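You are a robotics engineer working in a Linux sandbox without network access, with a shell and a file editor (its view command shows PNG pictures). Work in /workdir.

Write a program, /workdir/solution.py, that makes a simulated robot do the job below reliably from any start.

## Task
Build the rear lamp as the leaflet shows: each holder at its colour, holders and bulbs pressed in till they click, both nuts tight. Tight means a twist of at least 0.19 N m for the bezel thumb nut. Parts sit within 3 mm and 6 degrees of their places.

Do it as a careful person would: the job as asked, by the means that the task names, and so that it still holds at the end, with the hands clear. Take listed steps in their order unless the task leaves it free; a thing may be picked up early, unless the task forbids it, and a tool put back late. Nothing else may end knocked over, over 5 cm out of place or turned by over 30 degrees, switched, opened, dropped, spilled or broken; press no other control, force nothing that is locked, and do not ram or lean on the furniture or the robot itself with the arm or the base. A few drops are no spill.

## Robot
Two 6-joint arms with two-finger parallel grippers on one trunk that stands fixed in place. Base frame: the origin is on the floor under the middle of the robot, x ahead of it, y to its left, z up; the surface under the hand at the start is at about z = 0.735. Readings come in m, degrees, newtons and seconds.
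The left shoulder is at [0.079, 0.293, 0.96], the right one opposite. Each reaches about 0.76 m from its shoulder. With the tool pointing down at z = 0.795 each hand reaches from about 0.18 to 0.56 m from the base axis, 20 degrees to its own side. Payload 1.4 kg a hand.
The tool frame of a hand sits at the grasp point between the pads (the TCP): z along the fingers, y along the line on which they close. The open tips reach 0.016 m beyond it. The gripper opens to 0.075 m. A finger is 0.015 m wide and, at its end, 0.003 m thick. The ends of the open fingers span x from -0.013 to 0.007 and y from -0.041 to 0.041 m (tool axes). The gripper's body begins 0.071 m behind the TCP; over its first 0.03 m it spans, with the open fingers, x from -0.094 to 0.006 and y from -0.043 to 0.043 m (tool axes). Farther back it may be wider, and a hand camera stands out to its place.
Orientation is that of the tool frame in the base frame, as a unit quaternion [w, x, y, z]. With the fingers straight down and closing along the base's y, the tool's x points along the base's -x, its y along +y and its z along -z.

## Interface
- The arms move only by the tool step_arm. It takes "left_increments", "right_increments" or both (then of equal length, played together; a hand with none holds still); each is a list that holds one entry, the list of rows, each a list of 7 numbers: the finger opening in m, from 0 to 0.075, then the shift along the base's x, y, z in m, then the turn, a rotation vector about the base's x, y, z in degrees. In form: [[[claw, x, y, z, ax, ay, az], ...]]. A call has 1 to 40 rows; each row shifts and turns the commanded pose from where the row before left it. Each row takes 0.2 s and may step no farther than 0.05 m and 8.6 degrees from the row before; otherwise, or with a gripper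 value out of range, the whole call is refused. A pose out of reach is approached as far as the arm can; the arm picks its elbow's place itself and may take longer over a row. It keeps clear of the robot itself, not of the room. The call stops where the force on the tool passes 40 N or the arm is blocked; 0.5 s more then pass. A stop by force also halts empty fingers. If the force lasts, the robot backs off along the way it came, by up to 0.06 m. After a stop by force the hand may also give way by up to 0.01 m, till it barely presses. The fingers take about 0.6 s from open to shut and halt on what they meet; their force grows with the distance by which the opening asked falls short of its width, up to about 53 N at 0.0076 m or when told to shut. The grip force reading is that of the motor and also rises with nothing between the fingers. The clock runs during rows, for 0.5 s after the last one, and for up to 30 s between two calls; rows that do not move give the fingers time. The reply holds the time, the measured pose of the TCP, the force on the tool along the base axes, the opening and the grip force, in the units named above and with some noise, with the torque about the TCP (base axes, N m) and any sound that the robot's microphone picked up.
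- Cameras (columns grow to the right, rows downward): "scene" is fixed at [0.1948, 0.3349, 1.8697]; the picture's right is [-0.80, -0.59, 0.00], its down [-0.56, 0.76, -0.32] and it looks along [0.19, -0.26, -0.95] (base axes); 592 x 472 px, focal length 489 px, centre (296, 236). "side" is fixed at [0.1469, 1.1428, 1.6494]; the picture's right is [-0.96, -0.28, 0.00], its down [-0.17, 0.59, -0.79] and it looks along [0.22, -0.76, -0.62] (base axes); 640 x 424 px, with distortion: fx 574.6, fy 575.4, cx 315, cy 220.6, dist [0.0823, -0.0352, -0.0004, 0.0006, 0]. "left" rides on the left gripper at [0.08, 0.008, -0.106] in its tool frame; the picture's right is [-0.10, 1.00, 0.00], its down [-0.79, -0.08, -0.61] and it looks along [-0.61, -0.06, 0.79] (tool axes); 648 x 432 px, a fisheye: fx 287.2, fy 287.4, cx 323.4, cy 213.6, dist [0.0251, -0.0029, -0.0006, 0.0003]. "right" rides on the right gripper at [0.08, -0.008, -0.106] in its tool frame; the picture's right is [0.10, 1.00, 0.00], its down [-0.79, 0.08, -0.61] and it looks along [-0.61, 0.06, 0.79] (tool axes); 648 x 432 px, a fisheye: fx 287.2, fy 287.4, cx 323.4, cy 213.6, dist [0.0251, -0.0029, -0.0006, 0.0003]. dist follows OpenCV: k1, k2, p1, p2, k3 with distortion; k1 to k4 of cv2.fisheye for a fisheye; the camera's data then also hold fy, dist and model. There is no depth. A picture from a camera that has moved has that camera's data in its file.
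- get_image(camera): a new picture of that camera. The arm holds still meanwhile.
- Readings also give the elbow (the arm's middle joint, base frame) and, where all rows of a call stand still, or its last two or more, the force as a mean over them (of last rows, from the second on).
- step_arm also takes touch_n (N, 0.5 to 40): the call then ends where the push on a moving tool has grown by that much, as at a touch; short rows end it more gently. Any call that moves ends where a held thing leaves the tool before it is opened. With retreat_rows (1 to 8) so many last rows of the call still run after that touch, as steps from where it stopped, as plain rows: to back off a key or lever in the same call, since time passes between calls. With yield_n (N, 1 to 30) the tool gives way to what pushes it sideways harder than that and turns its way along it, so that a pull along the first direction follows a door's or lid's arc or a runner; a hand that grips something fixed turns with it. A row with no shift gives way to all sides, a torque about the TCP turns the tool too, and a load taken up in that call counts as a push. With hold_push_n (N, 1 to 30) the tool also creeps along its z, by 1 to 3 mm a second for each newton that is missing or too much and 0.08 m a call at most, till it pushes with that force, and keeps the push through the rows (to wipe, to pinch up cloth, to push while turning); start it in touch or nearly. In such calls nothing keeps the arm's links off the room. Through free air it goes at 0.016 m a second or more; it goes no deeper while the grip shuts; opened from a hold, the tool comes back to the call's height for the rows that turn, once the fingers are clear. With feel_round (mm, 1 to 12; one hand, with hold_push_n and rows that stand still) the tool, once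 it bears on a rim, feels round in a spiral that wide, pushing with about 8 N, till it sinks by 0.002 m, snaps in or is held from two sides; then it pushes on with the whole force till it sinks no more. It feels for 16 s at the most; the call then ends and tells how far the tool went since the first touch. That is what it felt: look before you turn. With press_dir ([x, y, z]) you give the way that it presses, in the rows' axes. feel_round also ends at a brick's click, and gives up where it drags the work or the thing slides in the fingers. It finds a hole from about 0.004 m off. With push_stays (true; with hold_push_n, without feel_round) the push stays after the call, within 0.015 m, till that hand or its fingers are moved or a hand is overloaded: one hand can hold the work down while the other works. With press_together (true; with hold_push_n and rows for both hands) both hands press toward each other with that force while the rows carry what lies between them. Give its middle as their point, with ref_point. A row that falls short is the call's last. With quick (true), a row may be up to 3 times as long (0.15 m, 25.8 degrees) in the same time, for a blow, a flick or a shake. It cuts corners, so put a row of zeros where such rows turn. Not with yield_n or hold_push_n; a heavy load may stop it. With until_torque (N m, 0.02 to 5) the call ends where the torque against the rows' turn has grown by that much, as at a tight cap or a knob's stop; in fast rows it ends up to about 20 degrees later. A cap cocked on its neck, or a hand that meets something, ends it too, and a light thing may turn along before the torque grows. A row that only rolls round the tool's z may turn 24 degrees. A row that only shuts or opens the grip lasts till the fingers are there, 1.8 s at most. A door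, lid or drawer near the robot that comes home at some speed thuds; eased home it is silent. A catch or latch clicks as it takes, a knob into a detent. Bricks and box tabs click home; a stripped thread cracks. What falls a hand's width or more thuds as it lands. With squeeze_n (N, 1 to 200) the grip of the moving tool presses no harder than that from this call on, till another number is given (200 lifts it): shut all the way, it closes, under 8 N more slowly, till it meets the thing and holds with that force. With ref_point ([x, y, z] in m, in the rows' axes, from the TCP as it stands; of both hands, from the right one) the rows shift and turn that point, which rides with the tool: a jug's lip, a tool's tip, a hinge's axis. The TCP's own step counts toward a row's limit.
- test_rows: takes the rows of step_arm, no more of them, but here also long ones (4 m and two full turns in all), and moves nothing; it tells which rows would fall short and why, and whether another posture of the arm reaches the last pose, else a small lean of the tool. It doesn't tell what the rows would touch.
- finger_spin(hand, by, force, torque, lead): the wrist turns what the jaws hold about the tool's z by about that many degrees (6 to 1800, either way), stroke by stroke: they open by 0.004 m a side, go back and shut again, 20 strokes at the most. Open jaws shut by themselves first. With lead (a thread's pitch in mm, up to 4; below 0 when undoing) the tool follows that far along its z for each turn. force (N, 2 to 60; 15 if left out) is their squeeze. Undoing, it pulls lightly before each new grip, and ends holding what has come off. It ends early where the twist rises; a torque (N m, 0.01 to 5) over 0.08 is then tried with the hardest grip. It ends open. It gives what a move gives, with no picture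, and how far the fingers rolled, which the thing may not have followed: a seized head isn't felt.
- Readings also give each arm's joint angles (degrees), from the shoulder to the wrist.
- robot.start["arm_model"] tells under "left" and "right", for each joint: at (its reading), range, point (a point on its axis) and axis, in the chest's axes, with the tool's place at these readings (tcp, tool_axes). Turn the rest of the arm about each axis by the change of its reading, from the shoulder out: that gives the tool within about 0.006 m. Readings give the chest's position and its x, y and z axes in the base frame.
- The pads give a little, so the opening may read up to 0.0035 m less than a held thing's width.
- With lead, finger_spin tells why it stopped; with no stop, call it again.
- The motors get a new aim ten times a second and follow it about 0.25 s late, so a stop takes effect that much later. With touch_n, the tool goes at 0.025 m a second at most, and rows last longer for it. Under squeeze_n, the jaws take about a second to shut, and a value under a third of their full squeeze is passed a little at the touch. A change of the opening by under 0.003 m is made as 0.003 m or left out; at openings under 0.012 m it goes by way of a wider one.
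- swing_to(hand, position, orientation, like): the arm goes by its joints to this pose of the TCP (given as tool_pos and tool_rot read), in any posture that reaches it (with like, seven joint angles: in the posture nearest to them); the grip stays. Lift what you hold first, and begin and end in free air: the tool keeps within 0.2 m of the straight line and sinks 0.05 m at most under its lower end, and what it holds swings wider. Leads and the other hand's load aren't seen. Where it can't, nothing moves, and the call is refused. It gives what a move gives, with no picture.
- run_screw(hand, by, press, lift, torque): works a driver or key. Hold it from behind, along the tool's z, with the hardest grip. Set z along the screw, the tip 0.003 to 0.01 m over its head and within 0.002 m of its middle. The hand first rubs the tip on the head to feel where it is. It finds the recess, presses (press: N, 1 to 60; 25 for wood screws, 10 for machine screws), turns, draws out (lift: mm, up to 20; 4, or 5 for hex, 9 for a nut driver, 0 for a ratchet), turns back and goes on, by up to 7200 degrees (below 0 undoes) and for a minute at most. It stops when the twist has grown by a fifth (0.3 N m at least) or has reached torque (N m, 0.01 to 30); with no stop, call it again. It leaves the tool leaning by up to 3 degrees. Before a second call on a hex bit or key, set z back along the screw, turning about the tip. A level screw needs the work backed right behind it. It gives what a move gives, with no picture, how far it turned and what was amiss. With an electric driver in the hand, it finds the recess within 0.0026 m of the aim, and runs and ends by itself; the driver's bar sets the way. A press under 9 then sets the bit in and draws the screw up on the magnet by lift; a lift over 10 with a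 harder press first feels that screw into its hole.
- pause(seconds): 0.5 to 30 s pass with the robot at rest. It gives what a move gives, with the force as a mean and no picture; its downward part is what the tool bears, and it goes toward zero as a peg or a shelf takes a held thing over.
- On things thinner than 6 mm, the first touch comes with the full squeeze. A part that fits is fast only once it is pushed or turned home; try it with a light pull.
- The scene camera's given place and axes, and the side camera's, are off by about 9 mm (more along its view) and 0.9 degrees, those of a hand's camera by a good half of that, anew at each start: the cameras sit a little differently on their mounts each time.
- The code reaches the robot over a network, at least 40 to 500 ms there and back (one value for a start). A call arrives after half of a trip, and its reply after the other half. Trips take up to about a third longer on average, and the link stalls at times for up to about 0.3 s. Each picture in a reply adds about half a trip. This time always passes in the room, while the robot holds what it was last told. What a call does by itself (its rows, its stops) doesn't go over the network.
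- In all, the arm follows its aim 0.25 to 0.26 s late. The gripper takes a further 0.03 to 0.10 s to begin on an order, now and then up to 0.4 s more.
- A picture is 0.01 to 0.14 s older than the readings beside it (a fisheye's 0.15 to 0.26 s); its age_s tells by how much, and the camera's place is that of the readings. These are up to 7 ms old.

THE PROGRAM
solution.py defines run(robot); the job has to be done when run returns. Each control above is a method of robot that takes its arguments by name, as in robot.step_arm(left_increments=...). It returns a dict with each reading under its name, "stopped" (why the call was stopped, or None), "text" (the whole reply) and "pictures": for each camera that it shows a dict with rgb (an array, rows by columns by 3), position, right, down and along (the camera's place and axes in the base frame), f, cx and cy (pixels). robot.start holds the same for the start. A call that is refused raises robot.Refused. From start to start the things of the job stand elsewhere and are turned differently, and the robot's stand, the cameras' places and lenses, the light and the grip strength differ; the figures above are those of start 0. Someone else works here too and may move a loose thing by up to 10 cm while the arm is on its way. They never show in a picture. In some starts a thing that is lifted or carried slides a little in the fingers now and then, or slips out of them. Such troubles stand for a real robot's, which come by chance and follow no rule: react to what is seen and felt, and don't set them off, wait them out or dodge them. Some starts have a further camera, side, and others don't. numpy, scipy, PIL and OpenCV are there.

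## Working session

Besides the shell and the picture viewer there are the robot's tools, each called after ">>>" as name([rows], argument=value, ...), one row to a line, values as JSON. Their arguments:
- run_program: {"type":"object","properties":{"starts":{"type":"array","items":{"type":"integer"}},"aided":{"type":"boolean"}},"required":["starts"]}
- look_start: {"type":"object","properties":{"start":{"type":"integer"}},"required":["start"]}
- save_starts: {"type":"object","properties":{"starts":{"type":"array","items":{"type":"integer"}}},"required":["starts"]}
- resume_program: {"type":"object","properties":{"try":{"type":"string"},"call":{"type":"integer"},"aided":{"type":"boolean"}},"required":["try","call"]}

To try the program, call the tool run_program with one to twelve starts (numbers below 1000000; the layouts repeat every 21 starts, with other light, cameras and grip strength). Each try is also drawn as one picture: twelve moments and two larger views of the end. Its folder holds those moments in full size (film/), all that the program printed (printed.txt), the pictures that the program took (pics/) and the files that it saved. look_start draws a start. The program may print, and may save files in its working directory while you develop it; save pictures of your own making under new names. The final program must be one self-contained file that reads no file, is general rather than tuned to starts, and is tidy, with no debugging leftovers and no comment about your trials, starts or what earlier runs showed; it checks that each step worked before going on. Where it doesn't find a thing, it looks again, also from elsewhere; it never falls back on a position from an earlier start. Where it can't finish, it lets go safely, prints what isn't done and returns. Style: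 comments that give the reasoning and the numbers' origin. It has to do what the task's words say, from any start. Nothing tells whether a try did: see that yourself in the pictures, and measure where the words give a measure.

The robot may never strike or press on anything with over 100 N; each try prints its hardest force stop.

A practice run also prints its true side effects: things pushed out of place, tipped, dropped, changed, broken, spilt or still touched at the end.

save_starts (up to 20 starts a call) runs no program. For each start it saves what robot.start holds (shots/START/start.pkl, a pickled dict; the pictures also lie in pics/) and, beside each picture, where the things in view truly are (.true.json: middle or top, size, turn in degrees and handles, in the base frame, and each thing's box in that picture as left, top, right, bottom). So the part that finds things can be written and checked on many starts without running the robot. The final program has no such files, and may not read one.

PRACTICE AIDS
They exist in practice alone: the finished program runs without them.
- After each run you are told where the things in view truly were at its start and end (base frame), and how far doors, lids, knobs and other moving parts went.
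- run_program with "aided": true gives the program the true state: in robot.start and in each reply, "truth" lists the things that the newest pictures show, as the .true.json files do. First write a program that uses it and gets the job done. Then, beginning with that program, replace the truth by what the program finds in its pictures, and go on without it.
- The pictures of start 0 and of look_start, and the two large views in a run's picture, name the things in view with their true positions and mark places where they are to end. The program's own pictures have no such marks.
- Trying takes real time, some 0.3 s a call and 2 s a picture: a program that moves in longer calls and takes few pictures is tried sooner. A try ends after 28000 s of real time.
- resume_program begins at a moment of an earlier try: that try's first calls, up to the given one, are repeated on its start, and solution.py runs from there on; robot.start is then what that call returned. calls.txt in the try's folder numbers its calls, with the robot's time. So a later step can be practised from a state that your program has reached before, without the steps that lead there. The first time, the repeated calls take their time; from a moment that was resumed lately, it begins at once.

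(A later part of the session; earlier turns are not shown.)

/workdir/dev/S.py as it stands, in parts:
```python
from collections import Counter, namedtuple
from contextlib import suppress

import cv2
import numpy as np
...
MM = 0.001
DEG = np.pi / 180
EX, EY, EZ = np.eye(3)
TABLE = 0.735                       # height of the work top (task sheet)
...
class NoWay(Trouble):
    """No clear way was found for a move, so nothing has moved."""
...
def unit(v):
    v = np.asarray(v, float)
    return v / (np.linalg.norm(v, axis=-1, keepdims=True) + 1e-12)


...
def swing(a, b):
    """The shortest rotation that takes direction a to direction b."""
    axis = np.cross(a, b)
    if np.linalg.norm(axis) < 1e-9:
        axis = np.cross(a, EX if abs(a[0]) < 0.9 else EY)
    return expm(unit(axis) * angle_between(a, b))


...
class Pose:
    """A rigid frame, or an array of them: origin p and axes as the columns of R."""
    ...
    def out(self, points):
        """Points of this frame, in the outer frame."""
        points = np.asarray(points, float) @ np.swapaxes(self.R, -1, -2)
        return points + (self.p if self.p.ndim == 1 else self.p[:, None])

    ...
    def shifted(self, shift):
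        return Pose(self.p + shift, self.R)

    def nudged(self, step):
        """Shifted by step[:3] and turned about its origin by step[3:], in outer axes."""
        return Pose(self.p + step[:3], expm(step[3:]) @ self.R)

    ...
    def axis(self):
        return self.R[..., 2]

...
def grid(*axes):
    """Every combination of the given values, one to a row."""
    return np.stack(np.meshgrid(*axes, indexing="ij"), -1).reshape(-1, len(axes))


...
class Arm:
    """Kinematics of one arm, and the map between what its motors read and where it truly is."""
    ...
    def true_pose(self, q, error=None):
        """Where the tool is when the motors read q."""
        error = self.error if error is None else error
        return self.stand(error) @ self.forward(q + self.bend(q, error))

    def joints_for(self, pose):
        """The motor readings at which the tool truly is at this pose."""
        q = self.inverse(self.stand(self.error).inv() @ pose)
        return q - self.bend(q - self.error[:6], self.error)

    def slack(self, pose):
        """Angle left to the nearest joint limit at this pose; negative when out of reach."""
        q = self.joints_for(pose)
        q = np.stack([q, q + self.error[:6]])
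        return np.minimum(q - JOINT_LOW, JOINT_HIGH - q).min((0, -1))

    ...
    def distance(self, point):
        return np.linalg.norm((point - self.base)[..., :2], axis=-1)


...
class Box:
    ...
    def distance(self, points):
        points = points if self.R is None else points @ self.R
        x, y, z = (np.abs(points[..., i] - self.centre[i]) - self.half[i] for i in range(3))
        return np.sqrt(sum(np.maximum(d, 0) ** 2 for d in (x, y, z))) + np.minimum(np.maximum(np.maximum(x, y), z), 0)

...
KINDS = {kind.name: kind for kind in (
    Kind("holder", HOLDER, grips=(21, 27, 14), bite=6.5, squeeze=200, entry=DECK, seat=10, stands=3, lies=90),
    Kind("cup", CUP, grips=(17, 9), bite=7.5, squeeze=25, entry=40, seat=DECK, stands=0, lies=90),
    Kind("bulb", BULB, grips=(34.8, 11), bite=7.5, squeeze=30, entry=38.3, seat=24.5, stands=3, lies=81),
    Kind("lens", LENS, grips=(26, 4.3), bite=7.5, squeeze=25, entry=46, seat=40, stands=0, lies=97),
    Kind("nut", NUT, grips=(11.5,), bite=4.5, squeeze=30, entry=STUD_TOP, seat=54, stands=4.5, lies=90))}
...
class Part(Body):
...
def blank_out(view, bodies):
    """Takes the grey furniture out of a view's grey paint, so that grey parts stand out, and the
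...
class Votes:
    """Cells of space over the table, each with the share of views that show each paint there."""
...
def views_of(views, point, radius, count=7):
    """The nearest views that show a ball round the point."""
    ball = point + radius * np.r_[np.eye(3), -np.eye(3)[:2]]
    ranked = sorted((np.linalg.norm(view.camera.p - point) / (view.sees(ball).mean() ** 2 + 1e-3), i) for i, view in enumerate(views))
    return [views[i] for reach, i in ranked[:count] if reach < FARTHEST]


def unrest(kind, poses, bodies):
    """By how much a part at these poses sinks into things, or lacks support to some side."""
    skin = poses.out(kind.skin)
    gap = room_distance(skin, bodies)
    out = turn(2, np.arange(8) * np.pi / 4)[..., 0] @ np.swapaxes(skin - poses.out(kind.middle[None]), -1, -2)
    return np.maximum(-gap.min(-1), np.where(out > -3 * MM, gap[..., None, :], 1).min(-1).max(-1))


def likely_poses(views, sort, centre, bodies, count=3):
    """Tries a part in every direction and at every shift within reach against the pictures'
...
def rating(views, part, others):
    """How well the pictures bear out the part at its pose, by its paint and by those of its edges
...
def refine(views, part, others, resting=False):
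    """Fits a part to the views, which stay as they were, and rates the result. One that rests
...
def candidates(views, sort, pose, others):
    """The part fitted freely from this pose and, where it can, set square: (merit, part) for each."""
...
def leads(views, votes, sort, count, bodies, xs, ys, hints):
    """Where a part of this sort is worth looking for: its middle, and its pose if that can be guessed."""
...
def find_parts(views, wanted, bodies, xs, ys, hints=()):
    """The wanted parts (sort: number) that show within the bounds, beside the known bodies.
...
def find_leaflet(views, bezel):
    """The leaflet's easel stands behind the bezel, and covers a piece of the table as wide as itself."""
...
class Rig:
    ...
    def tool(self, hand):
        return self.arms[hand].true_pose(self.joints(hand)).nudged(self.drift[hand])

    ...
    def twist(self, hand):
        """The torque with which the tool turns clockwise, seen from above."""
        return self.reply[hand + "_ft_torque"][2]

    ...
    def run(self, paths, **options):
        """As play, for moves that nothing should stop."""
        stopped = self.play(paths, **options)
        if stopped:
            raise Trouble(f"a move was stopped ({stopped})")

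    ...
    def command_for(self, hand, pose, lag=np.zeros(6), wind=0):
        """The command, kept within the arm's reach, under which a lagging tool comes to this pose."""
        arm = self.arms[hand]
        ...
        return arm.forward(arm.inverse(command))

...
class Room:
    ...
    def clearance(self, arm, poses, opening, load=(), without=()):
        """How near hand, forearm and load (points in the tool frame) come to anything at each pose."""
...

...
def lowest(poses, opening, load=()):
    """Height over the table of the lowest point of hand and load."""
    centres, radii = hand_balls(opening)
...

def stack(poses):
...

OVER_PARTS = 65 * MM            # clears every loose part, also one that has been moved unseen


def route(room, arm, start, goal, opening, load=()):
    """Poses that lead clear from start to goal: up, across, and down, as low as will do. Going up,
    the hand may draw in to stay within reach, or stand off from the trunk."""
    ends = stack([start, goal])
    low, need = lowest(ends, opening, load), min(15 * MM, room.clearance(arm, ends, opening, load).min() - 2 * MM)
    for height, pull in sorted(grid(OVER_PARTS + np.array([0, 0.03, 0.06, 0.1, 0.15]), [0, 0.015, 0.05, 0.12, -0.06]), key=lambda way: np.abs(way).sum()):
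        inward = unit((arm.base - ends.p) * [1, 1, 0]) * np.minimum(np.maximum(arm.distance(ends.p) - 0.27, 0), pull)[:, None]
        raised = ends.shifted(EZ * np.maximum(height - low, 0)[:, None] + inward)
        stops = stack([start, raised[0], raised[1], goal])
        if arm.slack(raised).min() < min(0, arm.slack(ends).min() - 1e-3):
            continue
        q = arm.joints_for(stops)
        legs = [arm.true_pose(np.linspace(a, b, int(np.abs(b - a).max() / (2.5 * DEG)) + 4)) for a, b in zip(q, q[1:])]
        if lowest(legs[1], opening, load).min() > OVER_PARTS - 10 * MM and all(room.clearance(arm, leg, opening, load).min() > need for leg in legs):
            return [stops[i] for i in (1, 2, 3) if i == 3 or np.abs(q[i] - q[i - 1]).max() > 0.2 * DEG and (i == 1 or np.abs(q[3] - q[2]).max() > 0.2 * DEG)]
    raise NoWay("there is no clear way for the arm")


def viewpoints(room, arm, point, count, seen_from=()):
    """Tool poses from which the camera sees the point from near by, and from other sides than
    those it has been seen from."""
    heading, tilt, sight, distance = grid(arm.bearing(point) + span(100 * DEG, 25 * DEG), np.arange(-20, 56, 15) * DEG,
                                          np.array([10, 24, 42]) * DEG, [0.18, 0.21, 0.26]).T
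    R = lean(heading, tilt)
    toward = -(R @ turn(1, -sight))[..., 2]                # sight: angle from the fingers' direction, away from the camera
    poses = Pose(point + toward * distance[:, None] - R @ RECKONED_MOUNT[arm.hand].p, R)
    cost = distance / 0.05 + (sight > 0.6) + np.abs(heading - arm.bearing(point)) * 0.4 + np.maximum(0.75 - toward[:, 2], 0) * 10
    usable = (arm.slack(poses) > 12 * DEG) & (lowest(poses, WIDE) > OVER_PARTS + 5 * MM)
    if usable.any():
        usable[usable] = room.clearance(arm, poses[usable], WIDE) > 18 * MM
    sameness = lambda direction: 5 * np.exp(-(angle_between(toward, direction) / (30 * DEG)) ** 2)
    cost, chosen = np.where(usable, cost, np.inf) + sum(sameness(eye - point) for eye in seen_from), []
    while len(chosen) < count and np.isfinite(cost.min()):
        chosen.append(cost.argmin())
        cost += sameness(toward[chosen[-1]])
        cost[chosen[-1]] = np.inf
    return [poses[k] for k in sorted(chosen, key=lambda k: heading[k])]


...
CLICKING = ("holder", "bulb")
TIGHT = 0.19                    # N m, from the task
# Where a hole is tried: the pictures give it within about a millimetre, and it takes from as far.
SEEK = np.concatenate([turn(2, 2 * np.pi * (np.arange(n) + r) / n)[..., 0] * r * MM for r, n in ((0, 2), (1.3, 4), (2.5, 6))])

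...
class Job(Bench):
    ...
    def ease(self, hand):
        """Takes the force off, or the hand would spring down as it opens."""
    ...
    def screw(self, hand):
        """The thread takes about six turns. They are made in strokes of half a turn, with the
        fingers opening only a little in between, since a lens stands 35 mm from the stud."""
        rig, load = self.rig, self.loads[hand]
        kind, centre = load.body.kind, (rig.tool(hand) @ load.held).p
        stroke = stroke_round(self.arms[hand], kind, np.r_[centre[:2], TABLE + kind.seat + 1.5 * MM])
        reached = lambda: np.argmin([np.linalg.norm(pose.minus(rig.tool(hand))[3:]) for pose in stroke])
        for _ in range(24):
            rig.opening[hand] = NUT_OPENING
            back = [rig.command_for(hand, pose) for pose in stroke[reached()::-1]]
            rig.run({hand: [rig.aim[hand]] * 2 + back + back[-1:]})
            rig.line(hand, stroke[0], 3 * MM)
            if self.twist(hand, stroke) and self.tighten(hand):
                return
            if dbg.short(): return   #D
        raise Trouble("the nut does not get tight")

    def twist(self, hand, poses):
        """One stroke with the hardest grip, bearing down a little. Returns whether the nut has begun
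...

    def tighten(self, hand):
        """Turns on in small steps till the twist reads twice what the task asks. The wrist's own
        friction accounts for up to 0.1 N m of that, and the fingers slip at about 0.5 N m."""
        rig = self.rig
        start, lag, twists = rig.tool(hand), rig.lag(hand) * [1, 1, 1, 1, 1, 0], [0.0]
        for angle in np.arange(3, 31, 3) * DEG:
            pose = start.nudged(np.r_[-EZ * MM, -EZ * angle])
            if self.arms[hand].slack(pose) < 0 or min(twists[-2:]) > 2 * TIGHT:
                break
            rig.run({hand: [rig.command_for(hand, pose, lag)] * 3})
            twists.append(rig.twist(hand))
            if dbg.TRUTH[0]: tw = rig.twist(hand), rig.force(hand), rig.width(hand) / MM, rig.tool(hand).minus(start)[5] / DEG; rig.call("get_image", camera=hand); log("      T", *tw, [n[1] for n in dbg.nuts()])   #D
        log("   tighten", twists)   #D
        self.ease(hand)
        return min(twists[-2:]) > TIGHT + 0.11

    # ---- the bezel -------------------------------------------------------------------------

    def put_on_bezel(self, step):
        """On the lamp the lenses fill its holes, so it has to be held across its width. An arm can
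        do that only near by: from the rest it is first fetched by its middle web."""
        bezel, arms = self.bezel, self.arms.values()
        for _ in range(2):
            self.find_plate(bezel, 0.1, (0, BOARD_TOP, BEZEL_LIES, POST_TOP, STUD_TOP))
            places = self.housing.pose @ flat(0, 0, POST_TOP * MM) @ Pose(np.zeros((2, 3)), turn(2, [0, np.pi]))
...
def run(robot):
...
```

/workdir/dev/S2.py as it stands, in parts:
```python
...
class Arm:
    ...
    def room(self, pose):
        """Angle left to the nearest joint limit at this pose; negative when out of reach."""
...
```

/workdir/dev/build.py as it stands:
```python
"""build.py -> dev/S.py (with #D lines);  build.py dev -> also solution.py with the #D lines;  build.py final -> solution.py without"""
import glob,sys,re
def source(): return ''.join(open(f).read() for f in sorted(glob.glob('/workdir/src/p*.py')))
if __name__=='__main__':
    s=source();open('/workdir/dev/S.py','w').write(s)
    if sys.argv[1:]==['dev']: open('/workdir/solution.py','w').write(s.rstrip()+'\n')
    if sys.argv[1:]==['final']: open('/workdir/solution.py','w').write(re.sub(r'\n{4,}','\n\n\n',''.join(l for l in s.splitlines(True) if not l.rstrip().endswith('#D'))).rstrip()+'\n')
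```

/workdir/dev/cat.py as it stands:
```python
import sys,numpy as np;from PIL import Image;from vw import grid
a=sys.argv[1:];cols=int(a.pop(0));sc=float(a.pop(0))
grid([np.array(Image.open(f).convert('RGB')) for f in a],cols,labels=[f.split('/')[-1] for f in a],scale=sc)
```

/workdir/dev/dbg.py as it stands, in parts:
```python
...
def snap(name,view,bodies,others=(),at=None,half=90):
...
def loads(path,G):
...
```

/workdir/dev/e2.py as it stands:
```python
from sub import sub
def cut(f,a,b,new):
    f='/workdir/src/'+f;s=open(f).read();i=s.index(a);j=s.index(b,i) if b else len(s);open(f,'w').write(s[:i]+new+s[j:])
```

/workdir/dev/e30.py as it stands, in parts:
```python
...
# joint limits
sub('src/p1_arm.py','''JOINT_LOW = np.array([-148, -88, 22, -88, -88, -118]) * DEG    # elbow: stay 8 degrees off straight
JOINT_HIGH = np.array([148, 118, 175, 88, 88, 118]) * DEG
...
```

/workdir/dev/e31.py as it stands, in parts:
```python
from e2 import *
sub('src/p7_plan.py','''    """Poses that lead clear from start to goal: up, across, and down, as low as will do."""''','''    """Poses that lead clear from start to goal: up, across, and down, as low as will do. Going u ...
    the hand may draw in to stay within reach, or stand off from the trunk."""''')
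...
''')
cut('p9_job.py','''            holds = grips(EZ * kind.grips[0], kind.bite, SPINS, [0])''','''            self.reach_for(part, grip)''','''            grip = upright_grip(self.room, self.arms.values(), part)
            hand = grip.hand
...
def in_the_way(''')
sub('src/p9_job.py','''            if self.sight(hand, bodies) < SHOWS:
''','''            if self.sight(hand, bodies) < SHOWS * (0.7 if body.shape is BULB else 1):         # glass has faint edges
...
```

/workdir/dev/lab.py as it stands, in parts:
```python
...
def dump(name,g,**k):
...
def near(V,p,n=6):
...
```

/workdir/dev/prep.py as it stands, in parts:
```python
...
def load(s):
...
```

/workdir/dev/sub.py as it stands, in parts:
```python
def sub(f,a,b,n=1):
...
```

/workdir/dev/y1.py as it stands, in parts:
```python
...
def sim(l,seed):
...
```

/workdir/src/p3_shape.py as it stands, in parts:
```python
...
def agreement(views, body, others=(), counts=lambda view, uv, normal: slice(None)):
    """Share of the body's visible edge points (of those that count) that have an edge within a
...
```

>>> resume_program(try="030_start211", call=1596, aided=true)

```text
start 211: the program ran to its end; ended at 3297 s after 173 calls; force stops 0; side effects: none; picture: runs/033_start211/film.png
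truly, at the start (base frame, m): rear lamp housing middle [0.481, 0.084, 0.771], turned -90.0 degrees; reflector cup middle [0.496, 0.544, 0.757], turned -180.0 degrees; amber lens middle [0.584, 0.468, 0.763], turned -180.0 degrees; reflector cup middle [0.479, 0.443, 0.757], turned 172.0 degrees; red lens middle [0.584, 0.316, 0.763], turned -180.0 degrees; reflector cup middle [0.732, 0.328, 0.748], turned 159.0 degrees; red lens middle [0.584, 0.544, 0.763], turned -180.0 degrees; reflector cup middle [0.461, 0.342, 0.757], turned 176.0 degrees; clear lens middle [0.584, 0.392, 0.763], turned -180.0 degrees; lamp bezel middle [0.637, 0.052, 0.761], turned -88.0 degrees; orange bulb holder middle [0.514, -0.109, 0.746], turned 93.0 degrees; amber flasher bulb middle [0.535, -0.262, 0.768], turned 0.0 degrees; red bulb holder middle [0.403, -0.297, 0.747], turned -23.0 degrees; clear signal bulb middle [0.535, -0.414, 0.768], turned 0.0 degrees; blue bulb holder middle [0.431, -0.547, 0.747], turned 49.0 degrees; clear signal bulb middle [0.535, -0.338, 0.768], turned 0.0 degrees
truly, at the end (base frame, m): rear lamp housing middle [0.303, 0.001, 0.771], turned -90.0 degrees; reflector cup middle [0.302, -0.1, 0.768], turned -67.0 degrees; amber lens middle [0.303, 0.103, 0.794], turned -173.0 degrees; reflector cup middle [0.303, 0.036, 0.768], turned 72.0 degrees; red lens middle [0.303, 0.036, 0.794], turned -41.0 degrees; reflector cup middle [0.303, -0.032, 0.768], turned 34.0 degrees; red lens middle [0.303, -0.033, 0.794], turned 46.0 degrees; reflector cup middle [0.303, 0.103, 0.768], turned -37.0 degrees; clear lens middle [0.302, -0.101, 0.794], turned -176.0 degrees; lamp bezel middle [0.302, 0.001, 0.786], turned -90.0 degrees; orange bulb holder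 middle [0.303, 0.103, 0.76], turned -149.0 degrees; amber flasher bulb middle [0.303, 0.103, 0.784], turned 72.0 degrees; red bulb holder middle [0.303, 0.035, 0.76], turned 103.0 degrees; clear signal bulb middle [0.302, -0.101, 0.784], turned 104.0 degrees; blue bulb holder middle [0.303, -0.033, 0.76], turned -150.0 degrees; clear signal bulb middle [0.303, -0.033, 0.784], turned 114.0 degrees
The lamp is built.
```

```bash
cd /workdir; sed -e 's/  */ /g' runs/033_start211/out.txt | grep -E "push|regrip|twist|tighten| T |SEAT|TROUBLE" | tail -60 | cut -c1-150; cat tmp/y1.log | cut -c1-330
```

```text
[1650] regrip 23.30 [-0.48 0.24 0.03 -0.05 -0.2 0.81] 0.03
[1651] twist [-0. -1.02 -0.62 0.29 -0.66 0.63] [-0.31, 0.33, 0.06] [1.4 1.1 1.7] 3043.60
[1654] regrip 23.30 [-0.67 -0.28 -1.66 -0.39 0.06 0.81] 0.07
[1655] twist [-0.27 -0.63 -1.72 0.2 -0.6 0.73] [-0.16, 0.13, 0.02] [0.5 0.4 3.1] 3059.10
[1658] regrip 23.50 [-0.92 -0.62 -1.06 -0.22 -0.07 0.72] 0.06
[1659] twist [-0.73 -0.22 -1.72 0.32 -0.41 0.73] [-0.08, -0.03, 0.04] [0.3 0. 3.2] 3074.40
[1662] regrip 23.30 [-0.5 0.11 -0.67 -0.16 0.18 0.88] 0.05
[1663] twist [-0.64 -0.44 -1.21 0.1 -0.55 1.05] [0.04, -0.04, 0.05] [ 1.5 -1. -0.8] 3089.70
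[1666] regrip 23.30 [-0.87 -0.96 -1.67 -0.24 0.25 1.13] 0.03
[1667] twist [-1.18 -0.53 -2.24 0.29 -0.66 0.38] [-0.04, 0.19, 0.06] [ 2.6 -0.8 2.3] 3104.90
[1670] regrip 23.50 [-0.62 -2.07 -0.46 -0.15 0.18 0.97] 0.03
[1671] twist [-1.36 -0.03 -0.93 0.41 -0.47 0.63] [-0.05, -0.01, -0.01] [0.2 0.1 3.2] 3120.10
[1674] regrip 23.50 [-0.29 -1.86 -1.25 -0.31 0.16 0.88] 0.06
[1675] twist [-1.28 0. -1.71 0.5 -0.13 0.73] [0.0, -0.1, 0.03] [0.5 0.7 2.9] 3135.30
[1678] regrip 23.30 [-1.31 -0.69 -0.06 -0.23 0.09 0.97] 0.02
[1679] twist [-0.89 -0.9 -0.48 0.19 -0.2 1.15] [-0.02, -0.22, 0.04] [-0.4 -1.4 4.3] 3150.80
[1682] regrip 23.30 [-0.47 -1.73 -0.45 -0.4 0.23 1.13] 0.09
[1683] twist [-0.99 -0.73 -1.14 0.45 -0.62 0.73] [-0.13, 0.39, 0.11] [1.7 0.2 3.8] 3165.90
[1686] regrip 23.30 [-0.57 -0.84 -1.15 -0.55 0.05 1.45] 0.08
[1687] twist [-0.55 -0.84 -1.9 0.04 -0.64 1.15] [-0.08, 0.32, 0.05] [ 1.6 -0.8 1.4] 3182.70
[1690] regrip 23.50 [-0.2 -1.14 -0.86 -0.31 0.17 1.7 ] 0.17
[1691] twist [-0.94 -0.81 -1.19 -0.06 -0.43 49.5 ] [-0.34, 0.16, -0.02] [-0.1 2.3 0.9] 3200.90
[1693] T 0.17 [0.78 0.81 1.95] 23.50 -0.57 [-90.0]
[1695] T 0.28 [1.18 0.3 1.75] 23.50 -2.89 [-90.0]
[1697] T 0.20 [ 1.09 -0.22 2.04] 23.50 -5.66 [-90.0]
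[1699] T 0.21 [0.87 0.42 0.66] 23.50 -8.58 [-90.0]
[1701] T 0.26 [ 0.46 0.13 -0.06] 23.50 -11.50 [-90.0]
[1703] T 0.21 [0.42 0.61 1.46] 23.50 -14.42 [-90.0]
[1705] T 0.20 [0.07 0.79 0.47] 23.50 -17.50 [-90.0]
[1707] T 0.23 [1.1 0.71 0.6 ] 23.50 -20.48 [-90.0]
[1709] T 0.26 [0.5 0.51 0.55] 23.50 -23.49 [-90.0]
[1711] T 0.27 [1.39 0.01 1.74] 23.50 -26.53 [-90.0]
[1711] tighten [0.0, 0.17, 0.28, 0.2, 0.21, 0.26, 0.21, 0.2, 0.23, 0.26, 0.27]
[1712] push 55.84 0 -> [-0.66 0.9 0.11 -0.22 0.07 0.47] [-1.13 -0.73 0.61] 
[1715] regrip 23.30 [ 0.05 -1.25 -0.86 -0.65 0.3 3.17] 0.35
[1715] twist [ 0.05 -1.25 -0.86 0.31 1. 168.17] [0.03, 0.05, 0.35] [-0.6 -2.3 0.6] 3227.70
[1717] T 0.20 [-0.02 -1.09 1.57] 23.30 -0.16 [-90.0]
[1719] T 0.32 [ 0.75 -1.58 0.21] 23.30 -2.45 [-90.0]
[1721] T 0.31 [-0.57 -0.67 2.73] 23.30 -5.13 [-90.0]
[1723] T 0.29 [-0.24 0. 4.38] 23.30 -8.30 [-90.0]
[1725] T 0.24 [-0.94 -0.44 2.59] 23.30 -11.23 [-90.0]
[1727] T 0.32 [-1.72 -0.78 1.74] 23.50 -14.39 [-90.0]
[1729] T 0.33 [-0.49 -0.38 1.81] 23.50 -16.82 [-90.0]
[1731] T 0.36 [-0.82 -1. 2.47] 23.50 -20.14 [-90.0]
[1733] T 0.35 [-0.66 0.34 2.87] 23.50 -22.74 [-90.0]
[1735] T 0.30 [-1.19 -1.27 1.76] 23.50 -26.07 [-90.0]
[1735] tighten [0.0, 0.2, 0.32, 0.31, 0.29, 0.24, 0.32, 0.33, 0.36, 0.35, 0.3]
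[1736] push 56.30 0 -> [-0.27 0.02 0.22 -0.32 0.02 0.25] [-2.09 0.05 -0.17] 
[1739] regrip 23.30 [ 0.08 -0.48 -0.47 -0.32 0.19 4. ] 0.37
[1739] twist [ 0.08 -0.48 -0.47 0.22 0.51 169. ] [0.1, 0.07, 0.37] [-0.9 -0.8 1.4] 3251.30
[1741] T 0.22 [-1.76 -0.39 4.32] 23.30 -0.09 [-90.0]
[1743] T 0.33 [-0.56 -0.45 4.24] 23.30 -2.29 [-90.0]
[1745] T 0.36 [-0.24 -1.08 2.48] 23.30 -4.49 [-90.0]
[1747] T 0.44 [-0.87 -0.7 2.82] 23.30 -7.18 [-90.0]
[1749] T 0.48 [-1.15 -0.89 2.24] 23.50 -10.19 [-90.0]
[1749] tighten [0.0, 0.22, 0.33, 0.36, 0.44, 0.48]
[1750] push 56.86 0 -> [-0.21 0.16 0.31 -0.25 0.22 0.32] [-2.25 -0.68 0.11] 
[1753] SEAT ('nut', 'brass') 162 1 [ 0.25 0.12 0.67 1.23 -1.48 0.04] 0.85
[1768] SEAT ('nut', 'brass') -162 6 [ 0.36 0.39 -0.96 1.04 -0.43 -0.05] 0.90
[1768] SEAT ('nut', 'brass') 162 6 [ 0.24 0.1 -0.15 0.01 -0.17 0.01] 0.77
0 17s holder:rlay9w30 rstand7 rhome0 | holder:rstand7 rhome0 | holder:rstand6 rhome0 | bulb:rlay9w15 rloose3 | bulb:rlay9w15 rloose3 | bezel:acrossinf web2 slack9 across0 slack40 | nut:rstand3 lhome0
1 19s holder:rlay8 rstand5 rhome0 | holder:rstand6 rhome0 | holder:rlay10w30 rstand6 rhome0 | cup:[inf clear red lens lstand3 ] lhome3 | bulb:rlay25w45 rloose5 | bezel:acrossinf web2 slack11 across0 slack42 | nut:rstand9 lhome0
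2 16s holder:rstand8 rhome0 | holder:rstand5 rhome0 | bulb:rloose10 | bulb:rlay11w15 rloose3 | bezel:across0 slack6 | nut:rstand3 lhome0
3 16s holder:rstand6 rhome0 | holder:rlay8 rstand5 rhome0 | bulb:rlay10 rloose3 | bulb:rloose8 | bezel:acrossinf web1 slack12 across0 slack43 | nut:rstand3 lhome0 | nut:rstand4 rhome0
4 18s holder:rlay10 rstand5 rhome0 | holder:rlay8 rstand6 rhome0 | bulb:rloose5 | bulb:rlay13w15 rloose5 | lens:lhome3 | bezel:acrossinf web2 slack13 across0 slack42 | nut:rstand3 lhome0 | nut:rstand3 rhome0
5 20s holder:rlay8 rstand6 rhome0 | holder:rstand9 rhome0 | holder:rlay8 rstand5 rhome0 | bulb:rloose14 | bezel:acrossinf web1 slack8 across0 slack17 | nut:rstand3 lhome0
6 12s holder:rstand9 rhome0 | bulb:rloose4 | bulb:rlay8 rloose3 | lens:lhome3 | bezel:acrossinf web1 slack11 across0 slack45 | nut:rstand8 lhome0
7 14s holder:rstand5 rhome0 | holder:rstand6 rhome0 | holder:rstand5 rhome0 | bulb:rloose8 | bezel:across0 slack7 FAIL(there is no clear way for the arm) | nut:rstand3 lhome0 | nut:rstand3 rhome0
8 13s holder:rstand6 rhome0 | holder:rstand5 rhome0 | bulb:rloose6 | bulb:rloose9 | bulb:rlay8 rloose3 | bezel:acrossinf web2 slack9 across0 slack38 | nut:rstand3 lhome0
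9 9s holder:rstand6 rhome0 | bulb:rloose5 | lens:lstand5 lhome0 | bezel:acrossinf web1 slack13 across0 slack45 | nut:rstand3 lhome0 | nut:rstand3 rhome0
10 14s holder:lstand6 lhome0 | holder:rstand5 rhome0 | bulb:rloose11 | bezel:acrossinf web2 slack14 across0 slack43 | nut:rstand4 lhome0 | nut:rlay7 rstand5 rhome0
11 14s holder:rstand6 rhome0 | holder:rstand5 rhome0 | holder:rstand6 rhome0 | bulb:rlay8 rloose3 | lens:lstand5 lhome0 | lens:lhome3 | bezel:acrossinf web1 slack7 across0 slack46 | nut:rstand3 lhome0 | nut:rstand4 rhome0
12 13s holder:rstand6 rhome0 | holder:rstand5 rhome0 | bulb:rlay10 rloose3 | bulb:rloose5 | lens:lhome3 | lens:lhome3 | bezel:acrossinf web1 slack5 across0 slack46 | nut:rstand3 lhome0
13 20s holder:rlay8 rstand5 rhome0 | holder:rstand6 rhome0 | holder:rstand5 rhome0 | bulb:rloose10 | bulb:rlay8 rloose3 | bulb:rloose8 | bulb:FAIL(no grip) | lens:lhome0 FAIL(there is no clear way for the arm) | bezel:acrossinf web1 slack11 across0 slack44 | nut:rstand3 lhome0 | nut:rstand3 rhome0
14 20s holder:rlay8 rstand5 rhome0 | holder:rlay9w30 rstand5 rhome0 | bulb:rloose5 | bulb:rlay9 rloose3 | bulb:rloose3 | bezel:acrossinf web1 slack5 across0 slack21 | nut:rstand6 lhome0
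15 13s holder:lstand6 lhome0 | holder:rstand5 rhome0 | bulb:rlay13w45 rloose3 | bulb:rloose5 | bezel:acrossinf web2 slack12 across0 slack41 | nut:rstand3 lhome0 | nut:rstand4 rhome0
16 22s holder:lstand7 FAIL(there is no clear way for the arm) | holder:rlay9w30 rstand6 rhome0 | holder:rstand4 rhome0 | bulb:rloose12 | bulb:rlay14 rloose3 | bulb:rlay8 rloose5 | bezel:acrossinf web2 slack9 across0 slack41 | nut:rstand3 lhome0 | nut:rstand3 rhome0
17 14s holder:rstand5 rhome0 | bulb:rloose8 | bulb:rlay8 rloose3 | lens:lhome3 | bezel:acrossinf web1 slack11 across0 slack45 | nut:rstand4 lhome0 | nut:rstand3 rhome0
18 20s holder:lstand6 lhome0 | holder:rlay8 rstand5 rhome0 | holder:rlay9w30 rstand5 rhome0 | bulb:rloose7 | lens:lhome3 | bezel:acrossinf web1 slack12 across0 slack42 | nut:rstand3 lhome0
19 14s holder:rstand5 rhome0 | holder:rstand5 rhome0 | bulb:rlay8 rloose3 | bulb:rlay9w15 rloose3 | bulb:rloose3 | bezel:acrossinf web2 slack11 across0 slack43 | nut:rstand4 lhome0 | nut:rstand6 rhome0
20 14s holder:rlay10 rstand5 rhome0 | bulb:rlay10 rloose3 | bezel:acrossinf web1 slack8 across0 slack45 | nut:rstand3 lhome0 | (('nut', 'brass') missing)
```

```bash
cd /workdir/dev && cat > e32.py <<'E'
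from e2 import *
cut('p9_job.py','    def tighten(','    # ---- the bezel','''    def tighten(self, hand):
        """Turns on in small steps, in which the twist grows by about 0.1 N m in 40 degrees. Returns how
        often it has read well over what the task asks: a free nut reads up to 0.11 N m from friction."""
        rig, firm = self.rig, 0
        start, lag = rig.tool(hand), rig.lag(hand) * [1, 1, 1, 1, 1, 0]
        for angle in np.arange(3, 31, 3) * DEG:
            pose = start.nudged(np.r_[-EZ * MM, -EZ * angle])
            if self.arms[hand].slack(pose) < 0 or firm == FIRM_READINGS:
                break
            rig.run({hand: [rig.command_for(hand, pose, lag)] * 3})
            firm += rig.twist(hand) > TIGHT + 0.14
            log("   tighten", rig.twist(hand))   #D
        self.ease(hand)
        return firm

''')
sub('src/p9_job.py','''            if self.twist(hand, stroke) and self.tighten(hand):
                return
''','''            firm += self.tighten(hand) if self.twist(hand, stroke) else 0
            if firm >= FIRM_READINGS:
                return
''')
sub('src/p9_job.py','''        kind, centre = load.body.kind, (rig.tool(hand) @ load.held).p
''','''        kind, centre, firm = load.body.kind, (rig.tool(hand) @ load.held).p, 0
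''')
sub('src/p9_job.py','''TIGHT = 0.19                    # N m, from the task
''','''TIGHT = 0.19                    # N m, from the task
FIRM_READINGS = 3               # a single reading of the twist scatters by 0.04 N m
''')
E
python3 e32.py && python3 build.py dev && cat > z4.py <<'E'
from prep import *
import S
for s in range(106,127):
    d=load(s);V=d['V'];B=d['B'];bz=B[3].pose.p
    V=[v for v in V if abs(v.camera.p[1])<0.42 and v.camera.p[0]<0.66][::2][:20]
    L=S.find_leaflet(V,B[3]);f=f'/workdir/tmp/layout/{s%21}.pkl';e=pickle.load(open(f,'rb'))
    print(s%21,len(V),((L.pose.p-e['B'][4][0])*1000).round(),((L.pose.p-bz)*1000).round(),round(L.pose.yaw/DEG),flush=True)
    e['B'][4]=(L.pose.p,L.pose.R);pickle.dump(e,open(f,'wb'))
E
python3 z4.py
```

```text
1 18 [ 9. -2.  0.] [ 98. -28. -24.] -87
2 18 [ 1. -2.  0.] [ 74. -28. -24.] -88
3 19 [1. 2. 0.] [ 82.  84. -24.] -87
4 17 [ 1. -2.  0.] [  90. -116.  -24.] -84
5 17 [-3. -2.  0.] [126.  40. -24.] -95
6 17 [9. 6. 0.] [106.  12. -24.] -87
7 18 [-3.  2.  0.] [ 62. -96. -24.] -89
8 17 [-3. -6.  0.] [ 86.  52. -24.] -95
9 17 [ 5. -2.  0.] [ 94.  12. -24.] -89
10 17 [1. 2. 0.] [  90. -108.  -24.] -89
11 17 [ 5. -2.  0.] [ 86. -24. -24.] -83
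12 18 [1. 2. 0.] [ 94. -32. -24.] -99
13 18 [ 9. -6.  0.] [  94. -124.  -24.] -80
14 17 [ 1. -2.  0.] [ 74.  68. -24.] -86
15 17 [ 1. -2.  0.] [ 94.  68. -24.] -99
16 17 [ 5. -2.  0.] [ 98.   8. -24.] -83
17 17 [-3.  2.  0.] [ 90. -96. -24.] -89
18 19 [1. 2. 0.] [ 94. -96. -24.] -96
19 17 [ 1. -2.  0.] [ 90. -16. -24.] -85
20 17 [ 5. 18.  0.] [130.  20. -24.] -94
0 17 [1. 2. 0.] [ 94.  -8. -24.] -95
```

```bash
cd /workdir/dev && cat > z5.py <<'E'
import y1,sys,S
from S import *
r0=S.route
def r(room,arm,start,goal,opening,load=()):
    try: return r0(room,arm,start,goal,opening,load)
    except NoWay:
        ends = stack([start, goal]);print('NOWAY',arm.hand,ends.p.round(3).tolist(),(arm.joints_for(ends)/DEG).round(),len(load),'slack',arm.slack(ends)/DEG)
        low, need = lowest(ends, opening, load), min(15 * MM, room.clearance(arm, ends, opening, load).min() - 2 * MM);print('low',low/MM,'need',need/MM)
        for height, pull in sorted(grid(OVER_PARTS + np.array([0, 0.03, 0.1]), [0,0.015,0.05, 0.12]).tolist(), key=sum):
            inward = unit((arm.base - ends.p) * [1, 1, 0]) * np.clip(arm.distance(ends.p) - 0.27, 0, pull)[:, None]
            raised = ends.shifted(EZ * np.maximum(height - low, 0)[:, None] + inward)
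            q = arm.joints_for(stack([start, raised[0], raised[1], goal]))
            legs = [arm.true_pose(np.linspace(a, b, int(np.abs(b - a).max() / (2.5 * DEG)) + 4)) for a, b in zip(q, q[1:])]
            print(' ',round(height,3),pull,(arm.slack(raised)/DEG).round(),round(lowest(legs[1], opening, load).min()/MM),np.array([room.clearance(arm, leg, opening, load).min()/MM for leg in legs]).round())
        raise
y1.route=r
for a in sys.argv[1:]:
    l,seed=(list(map(int,a.split(':')))+[0])[:2];print(a,[o for o in y1.sim(l,seed) if 'FAIL' in o])
E
python3 z5.py 7 13 16
```

```text
NOWAY left [[0.563, 0.114, 0.82], [0.27, 0.013, 0.859]] [[-15.  65.  42.  68.  -4. 103.]
 [-60.  36.  86.  62.   5. -31.]] 246 slack [ 9.11 19.51]
low [ 68.81 107.84] need 15.0
  0.065 0.0 [ 9. 20.] 69 [20. -6. 20.]
  0.065 0.015 [14. 21.] 69 [20. -6. 20.]
  0.095 0.0 [ 3. 20.] 88 [20. 11. 20.]
  0.095 0.015 [13. 21.] 88 [20.  1. 20.]
  0.065 0.05 [15. 25.] 69 [ 20. -27.  17.]
  0.095 0.05 [15. 25.] 87 [ 20. -27.  17.]
  0.165 0.0 [-16.   8.] 153 [20. 19. 20.]
  0.165 0.015 [-14.  10.] 157 [20. 20. 20.]
  0.065 0.12 [16. 28.] 68 [ 20. -58.   4.]
  0.095 0.12 [16. 28.] 86 [ 20. -49.   4.]
  0.165 0.05 [ 7. 13.] 152 [20.  4. 20.]
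  0.165 0.12 [16. 16.] 150 [ 20. -33.  16.]
7 ['bezel:across0 slack7 FAIL(there is no clear way for the arm)']
NOWAY left [[0.579, 0.4, 0.823], [0.3, -0.102, 0.846]] [[  16.   66.   38.   74.   -3.  103.]
 [ -65.   45.   71.   62.   -4. -100.]] 192 slack [ 5.44 17.58]
low [53.67 77.  ] need 12.2000000923872
  0.065 0.0 [ 3. 18.] 65 [20.  0. 14.]
  0.065 0.015 [13. 18.] 65 [20. -0.  2.]
  0.095 0.0 [-12.  18.] 95 [20. 19. 14.]
  0.095 0.015 [ 6. 18.] 95 [20. 18. 12.]
  0.065 0.05 [16. 18.] 65 [20. -1. -0.]
  0.095 0.05 [16. 18.] 95 [20. 18.  7.]
  0.165 0.0 [-16.   2.] 155 [20. 20. 14.]
  0.165 0.015 [-16.   5.] 161 [20. 20. 14.]
  0.065 0.12 [17. 20.] 65 [ 20. -14. -14.]
  0.095 0.12 [17. 19.] 95 [ 20. -14. -14.]
  0.165 0.05 [-0. 11.] 165 [20. 20. 14.]
  0.165 0.12 [12. 17.] 165 [ 20. -14. -14.]
13 ['bulb:FAIL(no grip)', 'lens:lhome0 FAIL(there is no clear way for the arm)']
NOWAY left [[0.44, -0.19, 0.806], [0.374, 0.294, 0.805]] [[-46.  65.  53.  23. -36. -52.]
 [-19.  56.  82.  73.  28. -35.]] 156 slack [20.53 10.07]
low [53.11 35.  ] need 15.0
  0.065 0.0 [20.  6.] -7 [20. -7. 20.]
  0.065 0.015 [29.  8.] -7 [20. -7. 20.]
  0.095 0.0 [16.  1.] 23 [20. 20. 20.]
  0.095 0.015 [26.  3.] 23 [20. 20. 20.]
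  0.065 0.05 [45. 12.] -7 [20. -7. 20.]
  0.095 0.05 [43.  7.] 23 [20. 20. 20.]
  0.165 0.0 [ -1. -12.] 95 [20. 20. 20.]
  0.165 0.015 [14. -9.] 94 [20. 20. 20.]
  0.065 0.12 [45. 12.] -6 [20. -6. 20.]
  0.095 0.12 [45.  7.] 24 [20. 16. 20.]
  0.165 0.05 [34. -6.] 93 [20. 20. 20.]
  0.165 0.12 [45. -6.] 94 [20. 20. 20.]
16 ['holder:lstand7 FAIL(there is no clear way for the arm)']
```

```bash
cd /workdir/dev && cat > e33.py <<'E'
from e2 import *
cut('p7_plan.py','def route(','def viewpoints(','''def route(room, arm, start, goal, opening, load=()):
    """Poses that lead clear from start to goal: up, across, and down, as low as will do. Going up,
    the hand may draw in to stay within reach; it may cross by way of a high, upright pose."""
    ends = stack([start, goal])
    low, need = lowest(ends, opening, load), min(15 * MM, room.clearance(arm, ends, opening, load).min() - 2 * MM)
    yaw, *_, roll = arm.joints_for(ends).mean(0)
    vias = [[]] + [[arm.true_pose(np.r_[yaw, pitches, 0, roll])] for pitches in HIGH_POSTURES]

    @cache
    def clear(a, b, floor):
        q = arm.joints_for(stack([a, b]))
        leg = arm.true_pose(np.linspace(*q, int(np.ptp(q, axis=0).max() / (2.5 * DEG)) + 4))
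        return lowest(leg, opening, load).min() > floor and room.clearance(arm, leg, opening, load).min() > need

    @cache
    def raised(k, rise):
        for pull in (0, 0.015, 0.03, 0.06, 0.12):
            pose = ends[k].shifted(EZ * max(OVER_PARTS + rise - low[k], 0) + unit((arm.base - ends.p[k]) * [1, 1, 0]) * pull)
            if arm.slack(pose) > min(0, arm.slack(ends[k]) - 1e-3) and clear(ends[k], pose, -np.inf):
                return pose
        return None

    rises = (0, 0.03, 0.06, 0.1, 0.15)
    for first, last, via in sorted(grid(rises, rises, range(len(vias))), key=lambda way: way @ [1, 1, 0.1]):
        stops = [raised(0, first), *vias[int(via)], raised(1, last)]
        if all(stops) and all(clear(a, b, OVER_PARTS - 10 * MM) for a, b in zip(stops, stops[1:])):
            return [pose for pose in stops if np.linalg.norm(pose.p - ends.p, axis=1).min() > 0.5 * MM] + [goal]
    raise NoWay("there is no clear way for the arm")


''')
sub('src/p7_plan.py','''also one that has been moved unseen
''','''also one that has been moved unseen
HIGH_POSTURES = np.array([[20, 95, 65], [35, 72, 73], [20, 82, 78]]) * DEG      # the tool upright, 0.18 to 0.24 m over the table
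''')
sub('src/p1_arm.py','''from contextlib import suppress
''','''from contextlib import suppress
from functools import cache
''')
E
python3 e33.py && python3 build.py dev && python3 --version && python3 -c "
from S import *
a=Arm('left')
for p in HIGH_POSTURES: print(a.true_pose(np.r_[0,p,0,0]).p-[0,0,TABLE])
print(bool(Pose()))" && python3 z5.py 7 13 16 && python3 z2.py | head -5
```

```text
Python 3.13.15
[0.37 0.3  0.18]
[0.44 0.3  0.19]
[0.38 0.3  0.24]
True
7 []
13 ['bulb:FAIL(no grip)']
16 []
[0.29 0.14 0.85] [-40.63   6.99 125.68  43.56  24.3   83.79]
6 2
7 2
17 1
10 1
```

```bash
cd /workdir/dev && (for l in 0:1 1:1 2:1 3:1 4:1 5:1 6:1 7:1 8:1 9:1 10:1 11:1 12:1 13:1 14:1 15:1 16:1 17:1 18:1 19:1 20:1; do python3 y1.py $l; done > ../tmp/y1.log 2>&1 &) ; cat > z6.py <<'E'
import S,dbg,sys
from S import *
views,wanted,bodies,xs,ys,hints=dbg.loads('/workdir/runs/030_start202/stock/743.pkl',vars(S))
print(len(views),xs,ys,[(str(h),h.middle) for h in hints])
F=find_parts(views,wanted,bodies,xs,ys,hints)
for p in find_parts.log:
    if p.sort[0]=='cup': print(p,(p.middle*1000).round(),round(np.arccos(p.pose.axis[2])/DEG),round(p.merit,2),round(unrest(p.kind,p.pose,bodies)/MM,1),round(rating(views_of(views,p.middle,0.025),p,bodies),2))
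c=np.array([0.281,-0.107,0.781]);near=views_of(views,c,0.025)
best=max([p for p in find_parts.log if p.sort[0]=='cup' and np.linalg.norm(p.middle-c)<0.03],key=lambda p:p.merit)
import os;os.makedirs('/workdir/tmp/runs/x',exist_ok=True);os.chdir('/workdir/tmp/runs/x')
for i,v in enumerate(near[:4]): dbg.snap(f'a{i}',v,[best],bodies,c,60)
E
python3 z6.py; python3 cat.py 4 1 /workdir/tmp/runs/x/dbg/0000_a*.jpg
```

```text
12 [0.19 0.41] [-0.21  0.01] [('grey cup', array([ 0.3 , -0.1 ,  0.77]))]
grey cup [ 296. -102.  769.] 1 0.2 1.2 0.15
grey cup [ 296. -102.  767.] 0 0.28 1.0 0.16
grey cup [271. -84. 773.] 14 0.24 0.8 0.18
grey cup [ 272. -104.  775.] 151 0.14 2.9 0.22
grey cup [ 303. -100.  775.] 28 0.14 2.9 0.15
grey cup [303. -91. 775.] 152 0.09 3.0 0.19
grey cup [303. -99. 775.] 27 0.14 2.6 0.16
grey cup [309.   5. 779.] 54 0.07 4.8 0.18
grey cup [290.  18. 779.] 0 0.1 2.8 0.12
grey cup [289.   4. 779.] 41 0.13 3.2 0.18
grey cup [ 281. -107.  779.] 42 0.43 1.6 0.36
grey cup [ 281. -107.  779.] 139 0.39 2.1 0.35
```

View /workdir/tmp/m.png

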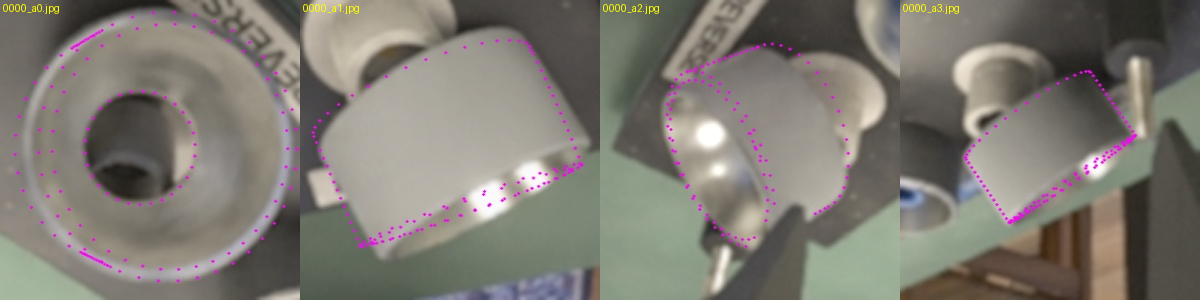

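```bash
cd /workdir/dev && cat > z6.py <<'E'
import S,dbg,sys
from S import *
views,wanted,bodies,xs,ys,hints=dbg.loads('/workdir/runs/030_start202/stock/743.pkl',vars(S))
for v in views: blank_out(v,bodies)
sort=('cup','grey')
votes=Votes(views,xs,ys,0.096);print([(c*1000).round().tolist() for c,_ in leads(views,votes,sort,1,bodies,xs,ys,hints)])
for c in ([0.281,-0.107,0.779],[0.277,-0.11,0.781]):
  c=np.array(c);near=views_of(views,c,0.025);others=[b for b in bodies if b.distance(c)<0.06]
  for pose in likely_poses(near,sort,c,others):
    print(' start',(pose.out(KINDS['cup'].middle)*1000).round(),pose.axis)
    for m,p in candidates(near,sort,pose,others): print(p,(p.middle*1000).round(),p.pose.axis,round(m,2),round(unrest(p.kind,p.pose,bodies)/MM,1),round(rating(near,p,others),2))
E
python3 z6.py
```

```text
[[295.0, -102.0, 769.0], [258.0, -90.0, 765.0], [318.0, -106.0, 765.0], [298.0, 2.0, 783.0], [295.0, -102.0, 770.0]]
 start [ 281. -107.  783.] [-0.56 -0.35  0.75]
grey cup [ 281. -107.  783.] [-0.55 -0.34  0.76] 0.42 1.7 0.37
 start [ 281. -107.  781.] [ 0.62  0.24 -0.75]
grey cup [ 281. -107.  781.] [ 0.59  0.24 -0.77] 0.25 7.4 0.48
 start [ 280. -107.  783.] [-0.56 -0.35  0.75]
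grey cup [ 280. -107.  782.] [-0.56 -0.33  0.76] 0.45 1.5 0.43
 start [ 282. -107.  781.] [ 0.62  0.24 -0.75]
grey cup [ 281. -107.  780.] [ 0.6   0.24 -0.76] 0.42 2.6 0.44
```

```bash
cd /workdir/dev && cat >> z6.py <<'E'
import os;os.chdir('/workdir/tmp/runs/x')
rng=np.random.default_rng(0);R=[]
for i in range(40):
    ax=unit(np.array([-0.56,-0.3,0.78])+rng.normal(0,0.1,3));M=swing(EZ,ax);m=np.array([0.280,-0.108,0.782])+rng.normal(0,0.002,3)
    p=Part(sort,Pose(m-M@KINDS['cup'].middle,M));R.append((refine(near,p,others),p))
R.sort(key=lambda r:-r[0])
for m,p in R[:5]: print(round(m,2),(p.middle*1000).round(1),p.pose.axis,round(unrest(p.kind,p.pose,bodies)/MM,1),[round(float(agreement([v],p,others)[0]),2) for v in near])
for i,v in enumerate(near[:4]): dbg.snap(f'a{i}',v,[R[0][1]],bodies,c,60)
E
python3 z6.py | tail -5; python3 cat.py 4 1 /workdir/tmp/runs/x/dbg/0000_a*.jpg; sed -n 200,269p ../src/p3_shape.py
```

```text
0.5 [ 280.2 -107.8  779.3] [-0.54 -0.26  0.8 ] 1.0 [0.36, 0.55, 0.33, 0.32, 0.31, 0.35, 0.33]
0.46 [ 280.8 -107.5  782. ] [-0.61 -0.29  0.73] 1.0 [0.35, 0.29, 0.45, 0.33, 0.42, 0.4, 0.33]
0.43 [ 280.1 -107.7  781.8] [-0.71 -0.25  0.66] 1.0 [0.36, 0.36, 0.51, 0.28, 0.26, 0.36, 0.36]
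0.42 [ 282.4 -106.1  781.3] [-0.61 -0.23  0.76] 0.6 [0.33, 0.27, 0.48, 0.26, 0.34, 0.38, 0.33]
0.4 [ 280.3 -107.1  782.5] [-0.67 -0.16  0.72] 1.7 [0.39, 0.24, 0.58, 0.39, 0.38, 0.39, 0.28]
VIEW_SD = np.r_[[1 * MM] * 3, [0.2 * DEG] * 3]        # what the arm's error model leaves unexplained
EDGE_BIAS = 0.3                 # pixels by which blur shifts a whole edge toward its dark side


def edge_sightings(views, bodies, others=()):
    """A function that measures the bodies' edges in the views, for `adjust`."""
    shown = [(view, body, body.visible_edges(view, [*bodies, *others])) for view in views for body in bodies]

    def measure(reach):
        for view, body, (local, tangents, number) in shown:
            if len(local) >= 4:
                points = body.pose.out(local)
                uv, normal = view.across(points, tangents @ body.pose.R.T)
                offset, contrast = view.find_edges(uv, normal, reach)
                yield view, body, points, uv, normal, offset, edge_weight(offset, contrast, reach), number
    return measure


def adjust(views, bodies, measure, reaches, view_sd=VIEW_SD, arms=()):
    """Least-squares fit of the bodies' poses to what is measured in the views. Each view may
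    leave the pose that its arm's model gives by view_sd, and the errors of `arms` are fitted too."""
    slot = {id(x): slice(6 * i, 6 * i + 6) for i, x in enumerate([*views, *bodies])}
    n, k = 6 * len(slot), len(Arm.ERROR_SD)
    slot.update({id(arm): slice(n + k * i, n + k * i + k) for i, arm in enumerate(arms)})
    n += k * len(arms)
    for reach in reaches:
        H, b = np.zeros((n, n)), np.zeros(n)
        priors = [(body, body.stiffness, body.guess.minus(body.pose)) for body in bodies]
        for x, stiffness, off in priors + [(arm, np.diag(Arm.ERROR_SD ** -2.0), Arm.ERROR_MEAN - arm.error) for arm in arms]:
            H[slot[id(x)], slot[id(x)]], b[slot[id(x)]] = stiffness, stiffness @ off
        for view in views:
            A, model = np.zeros((6, n)), view.reckoned()
            A[:, slot[id(view)]] = np.eye(6)
            if view.arm in arms:
                A[:, slot[id(view.arm)]] = np.transpose([model.minus(view.reckoned(d)) for d in 1e-6 * np.eye(k)]) / 1e-6
            A, off = A / view_sd[:, None], model.minus(view.tool) / view_sd
            trust = 1 / (1 + off @ off / 40)
            H, b = H + trust * A.T @ A, b + trust * A.T @ off
        for view, body, points, uv, normal, offset, weight, number in measure(reach):
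            J = pose_jacobian(view, points, uv, normal, body.pose.p)
            J = np.c_[J, -J[:, :3], -np.cross(points - view.tool.p, J[:, :3]), offset]
            sums = (number == np.unique(number)[:, None]) * weight           # each edge's bias is left open
            shared = sums @ J
            M = J.T @ (J * weight[:, None]) - shared.T @ (shared / (sums.sum(1) + EDGE_BIAS ** -2)[:, None])
            where = np.r_[slot[id(body)], slot[id(view)]]
            H[np.ix_(where, where)] += M[:12, :12]
            b[where] += M[:12, 12]
        change = np.linalg.solve(H, b)
        for view in views:
            view.put(view.tool.nudged(change[slot[id(view)]]))
        for body in bodies:
            body.pose = body.pose.nudged(change[slot[id(body)]])
        for arm in arms:
            arm.error = arm.error + change[slot[id(arm)]]


def fit(views, bodies, others=(), reaches=(4, 3, 2), **options):
    for reach in reaches:
        adjust(views, bodies, edge_sightings(views, bodies, others), (reach, reach), **options)


def agreement(views, body, others=(), counts=lambda view, uv, normal: slice(None)):
    """Share of the body's visible edge points (of those that count) that have an edge within a
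    pixel, and their number."""
    found = [(weight * 0.4 ** 2 * (1 + (offset / 0.625) ** 2) ** 2 * (np.abs(offset) < 1))[counts(view, uv, normal)]
             for view, _, _, uv, normal, offset, weight, _ in edge_sightings(views, [body], others)(2.5)]
    number = sum(map(len, found))
    return sum(map(np.sum, found)) / max(number, 1), number
```

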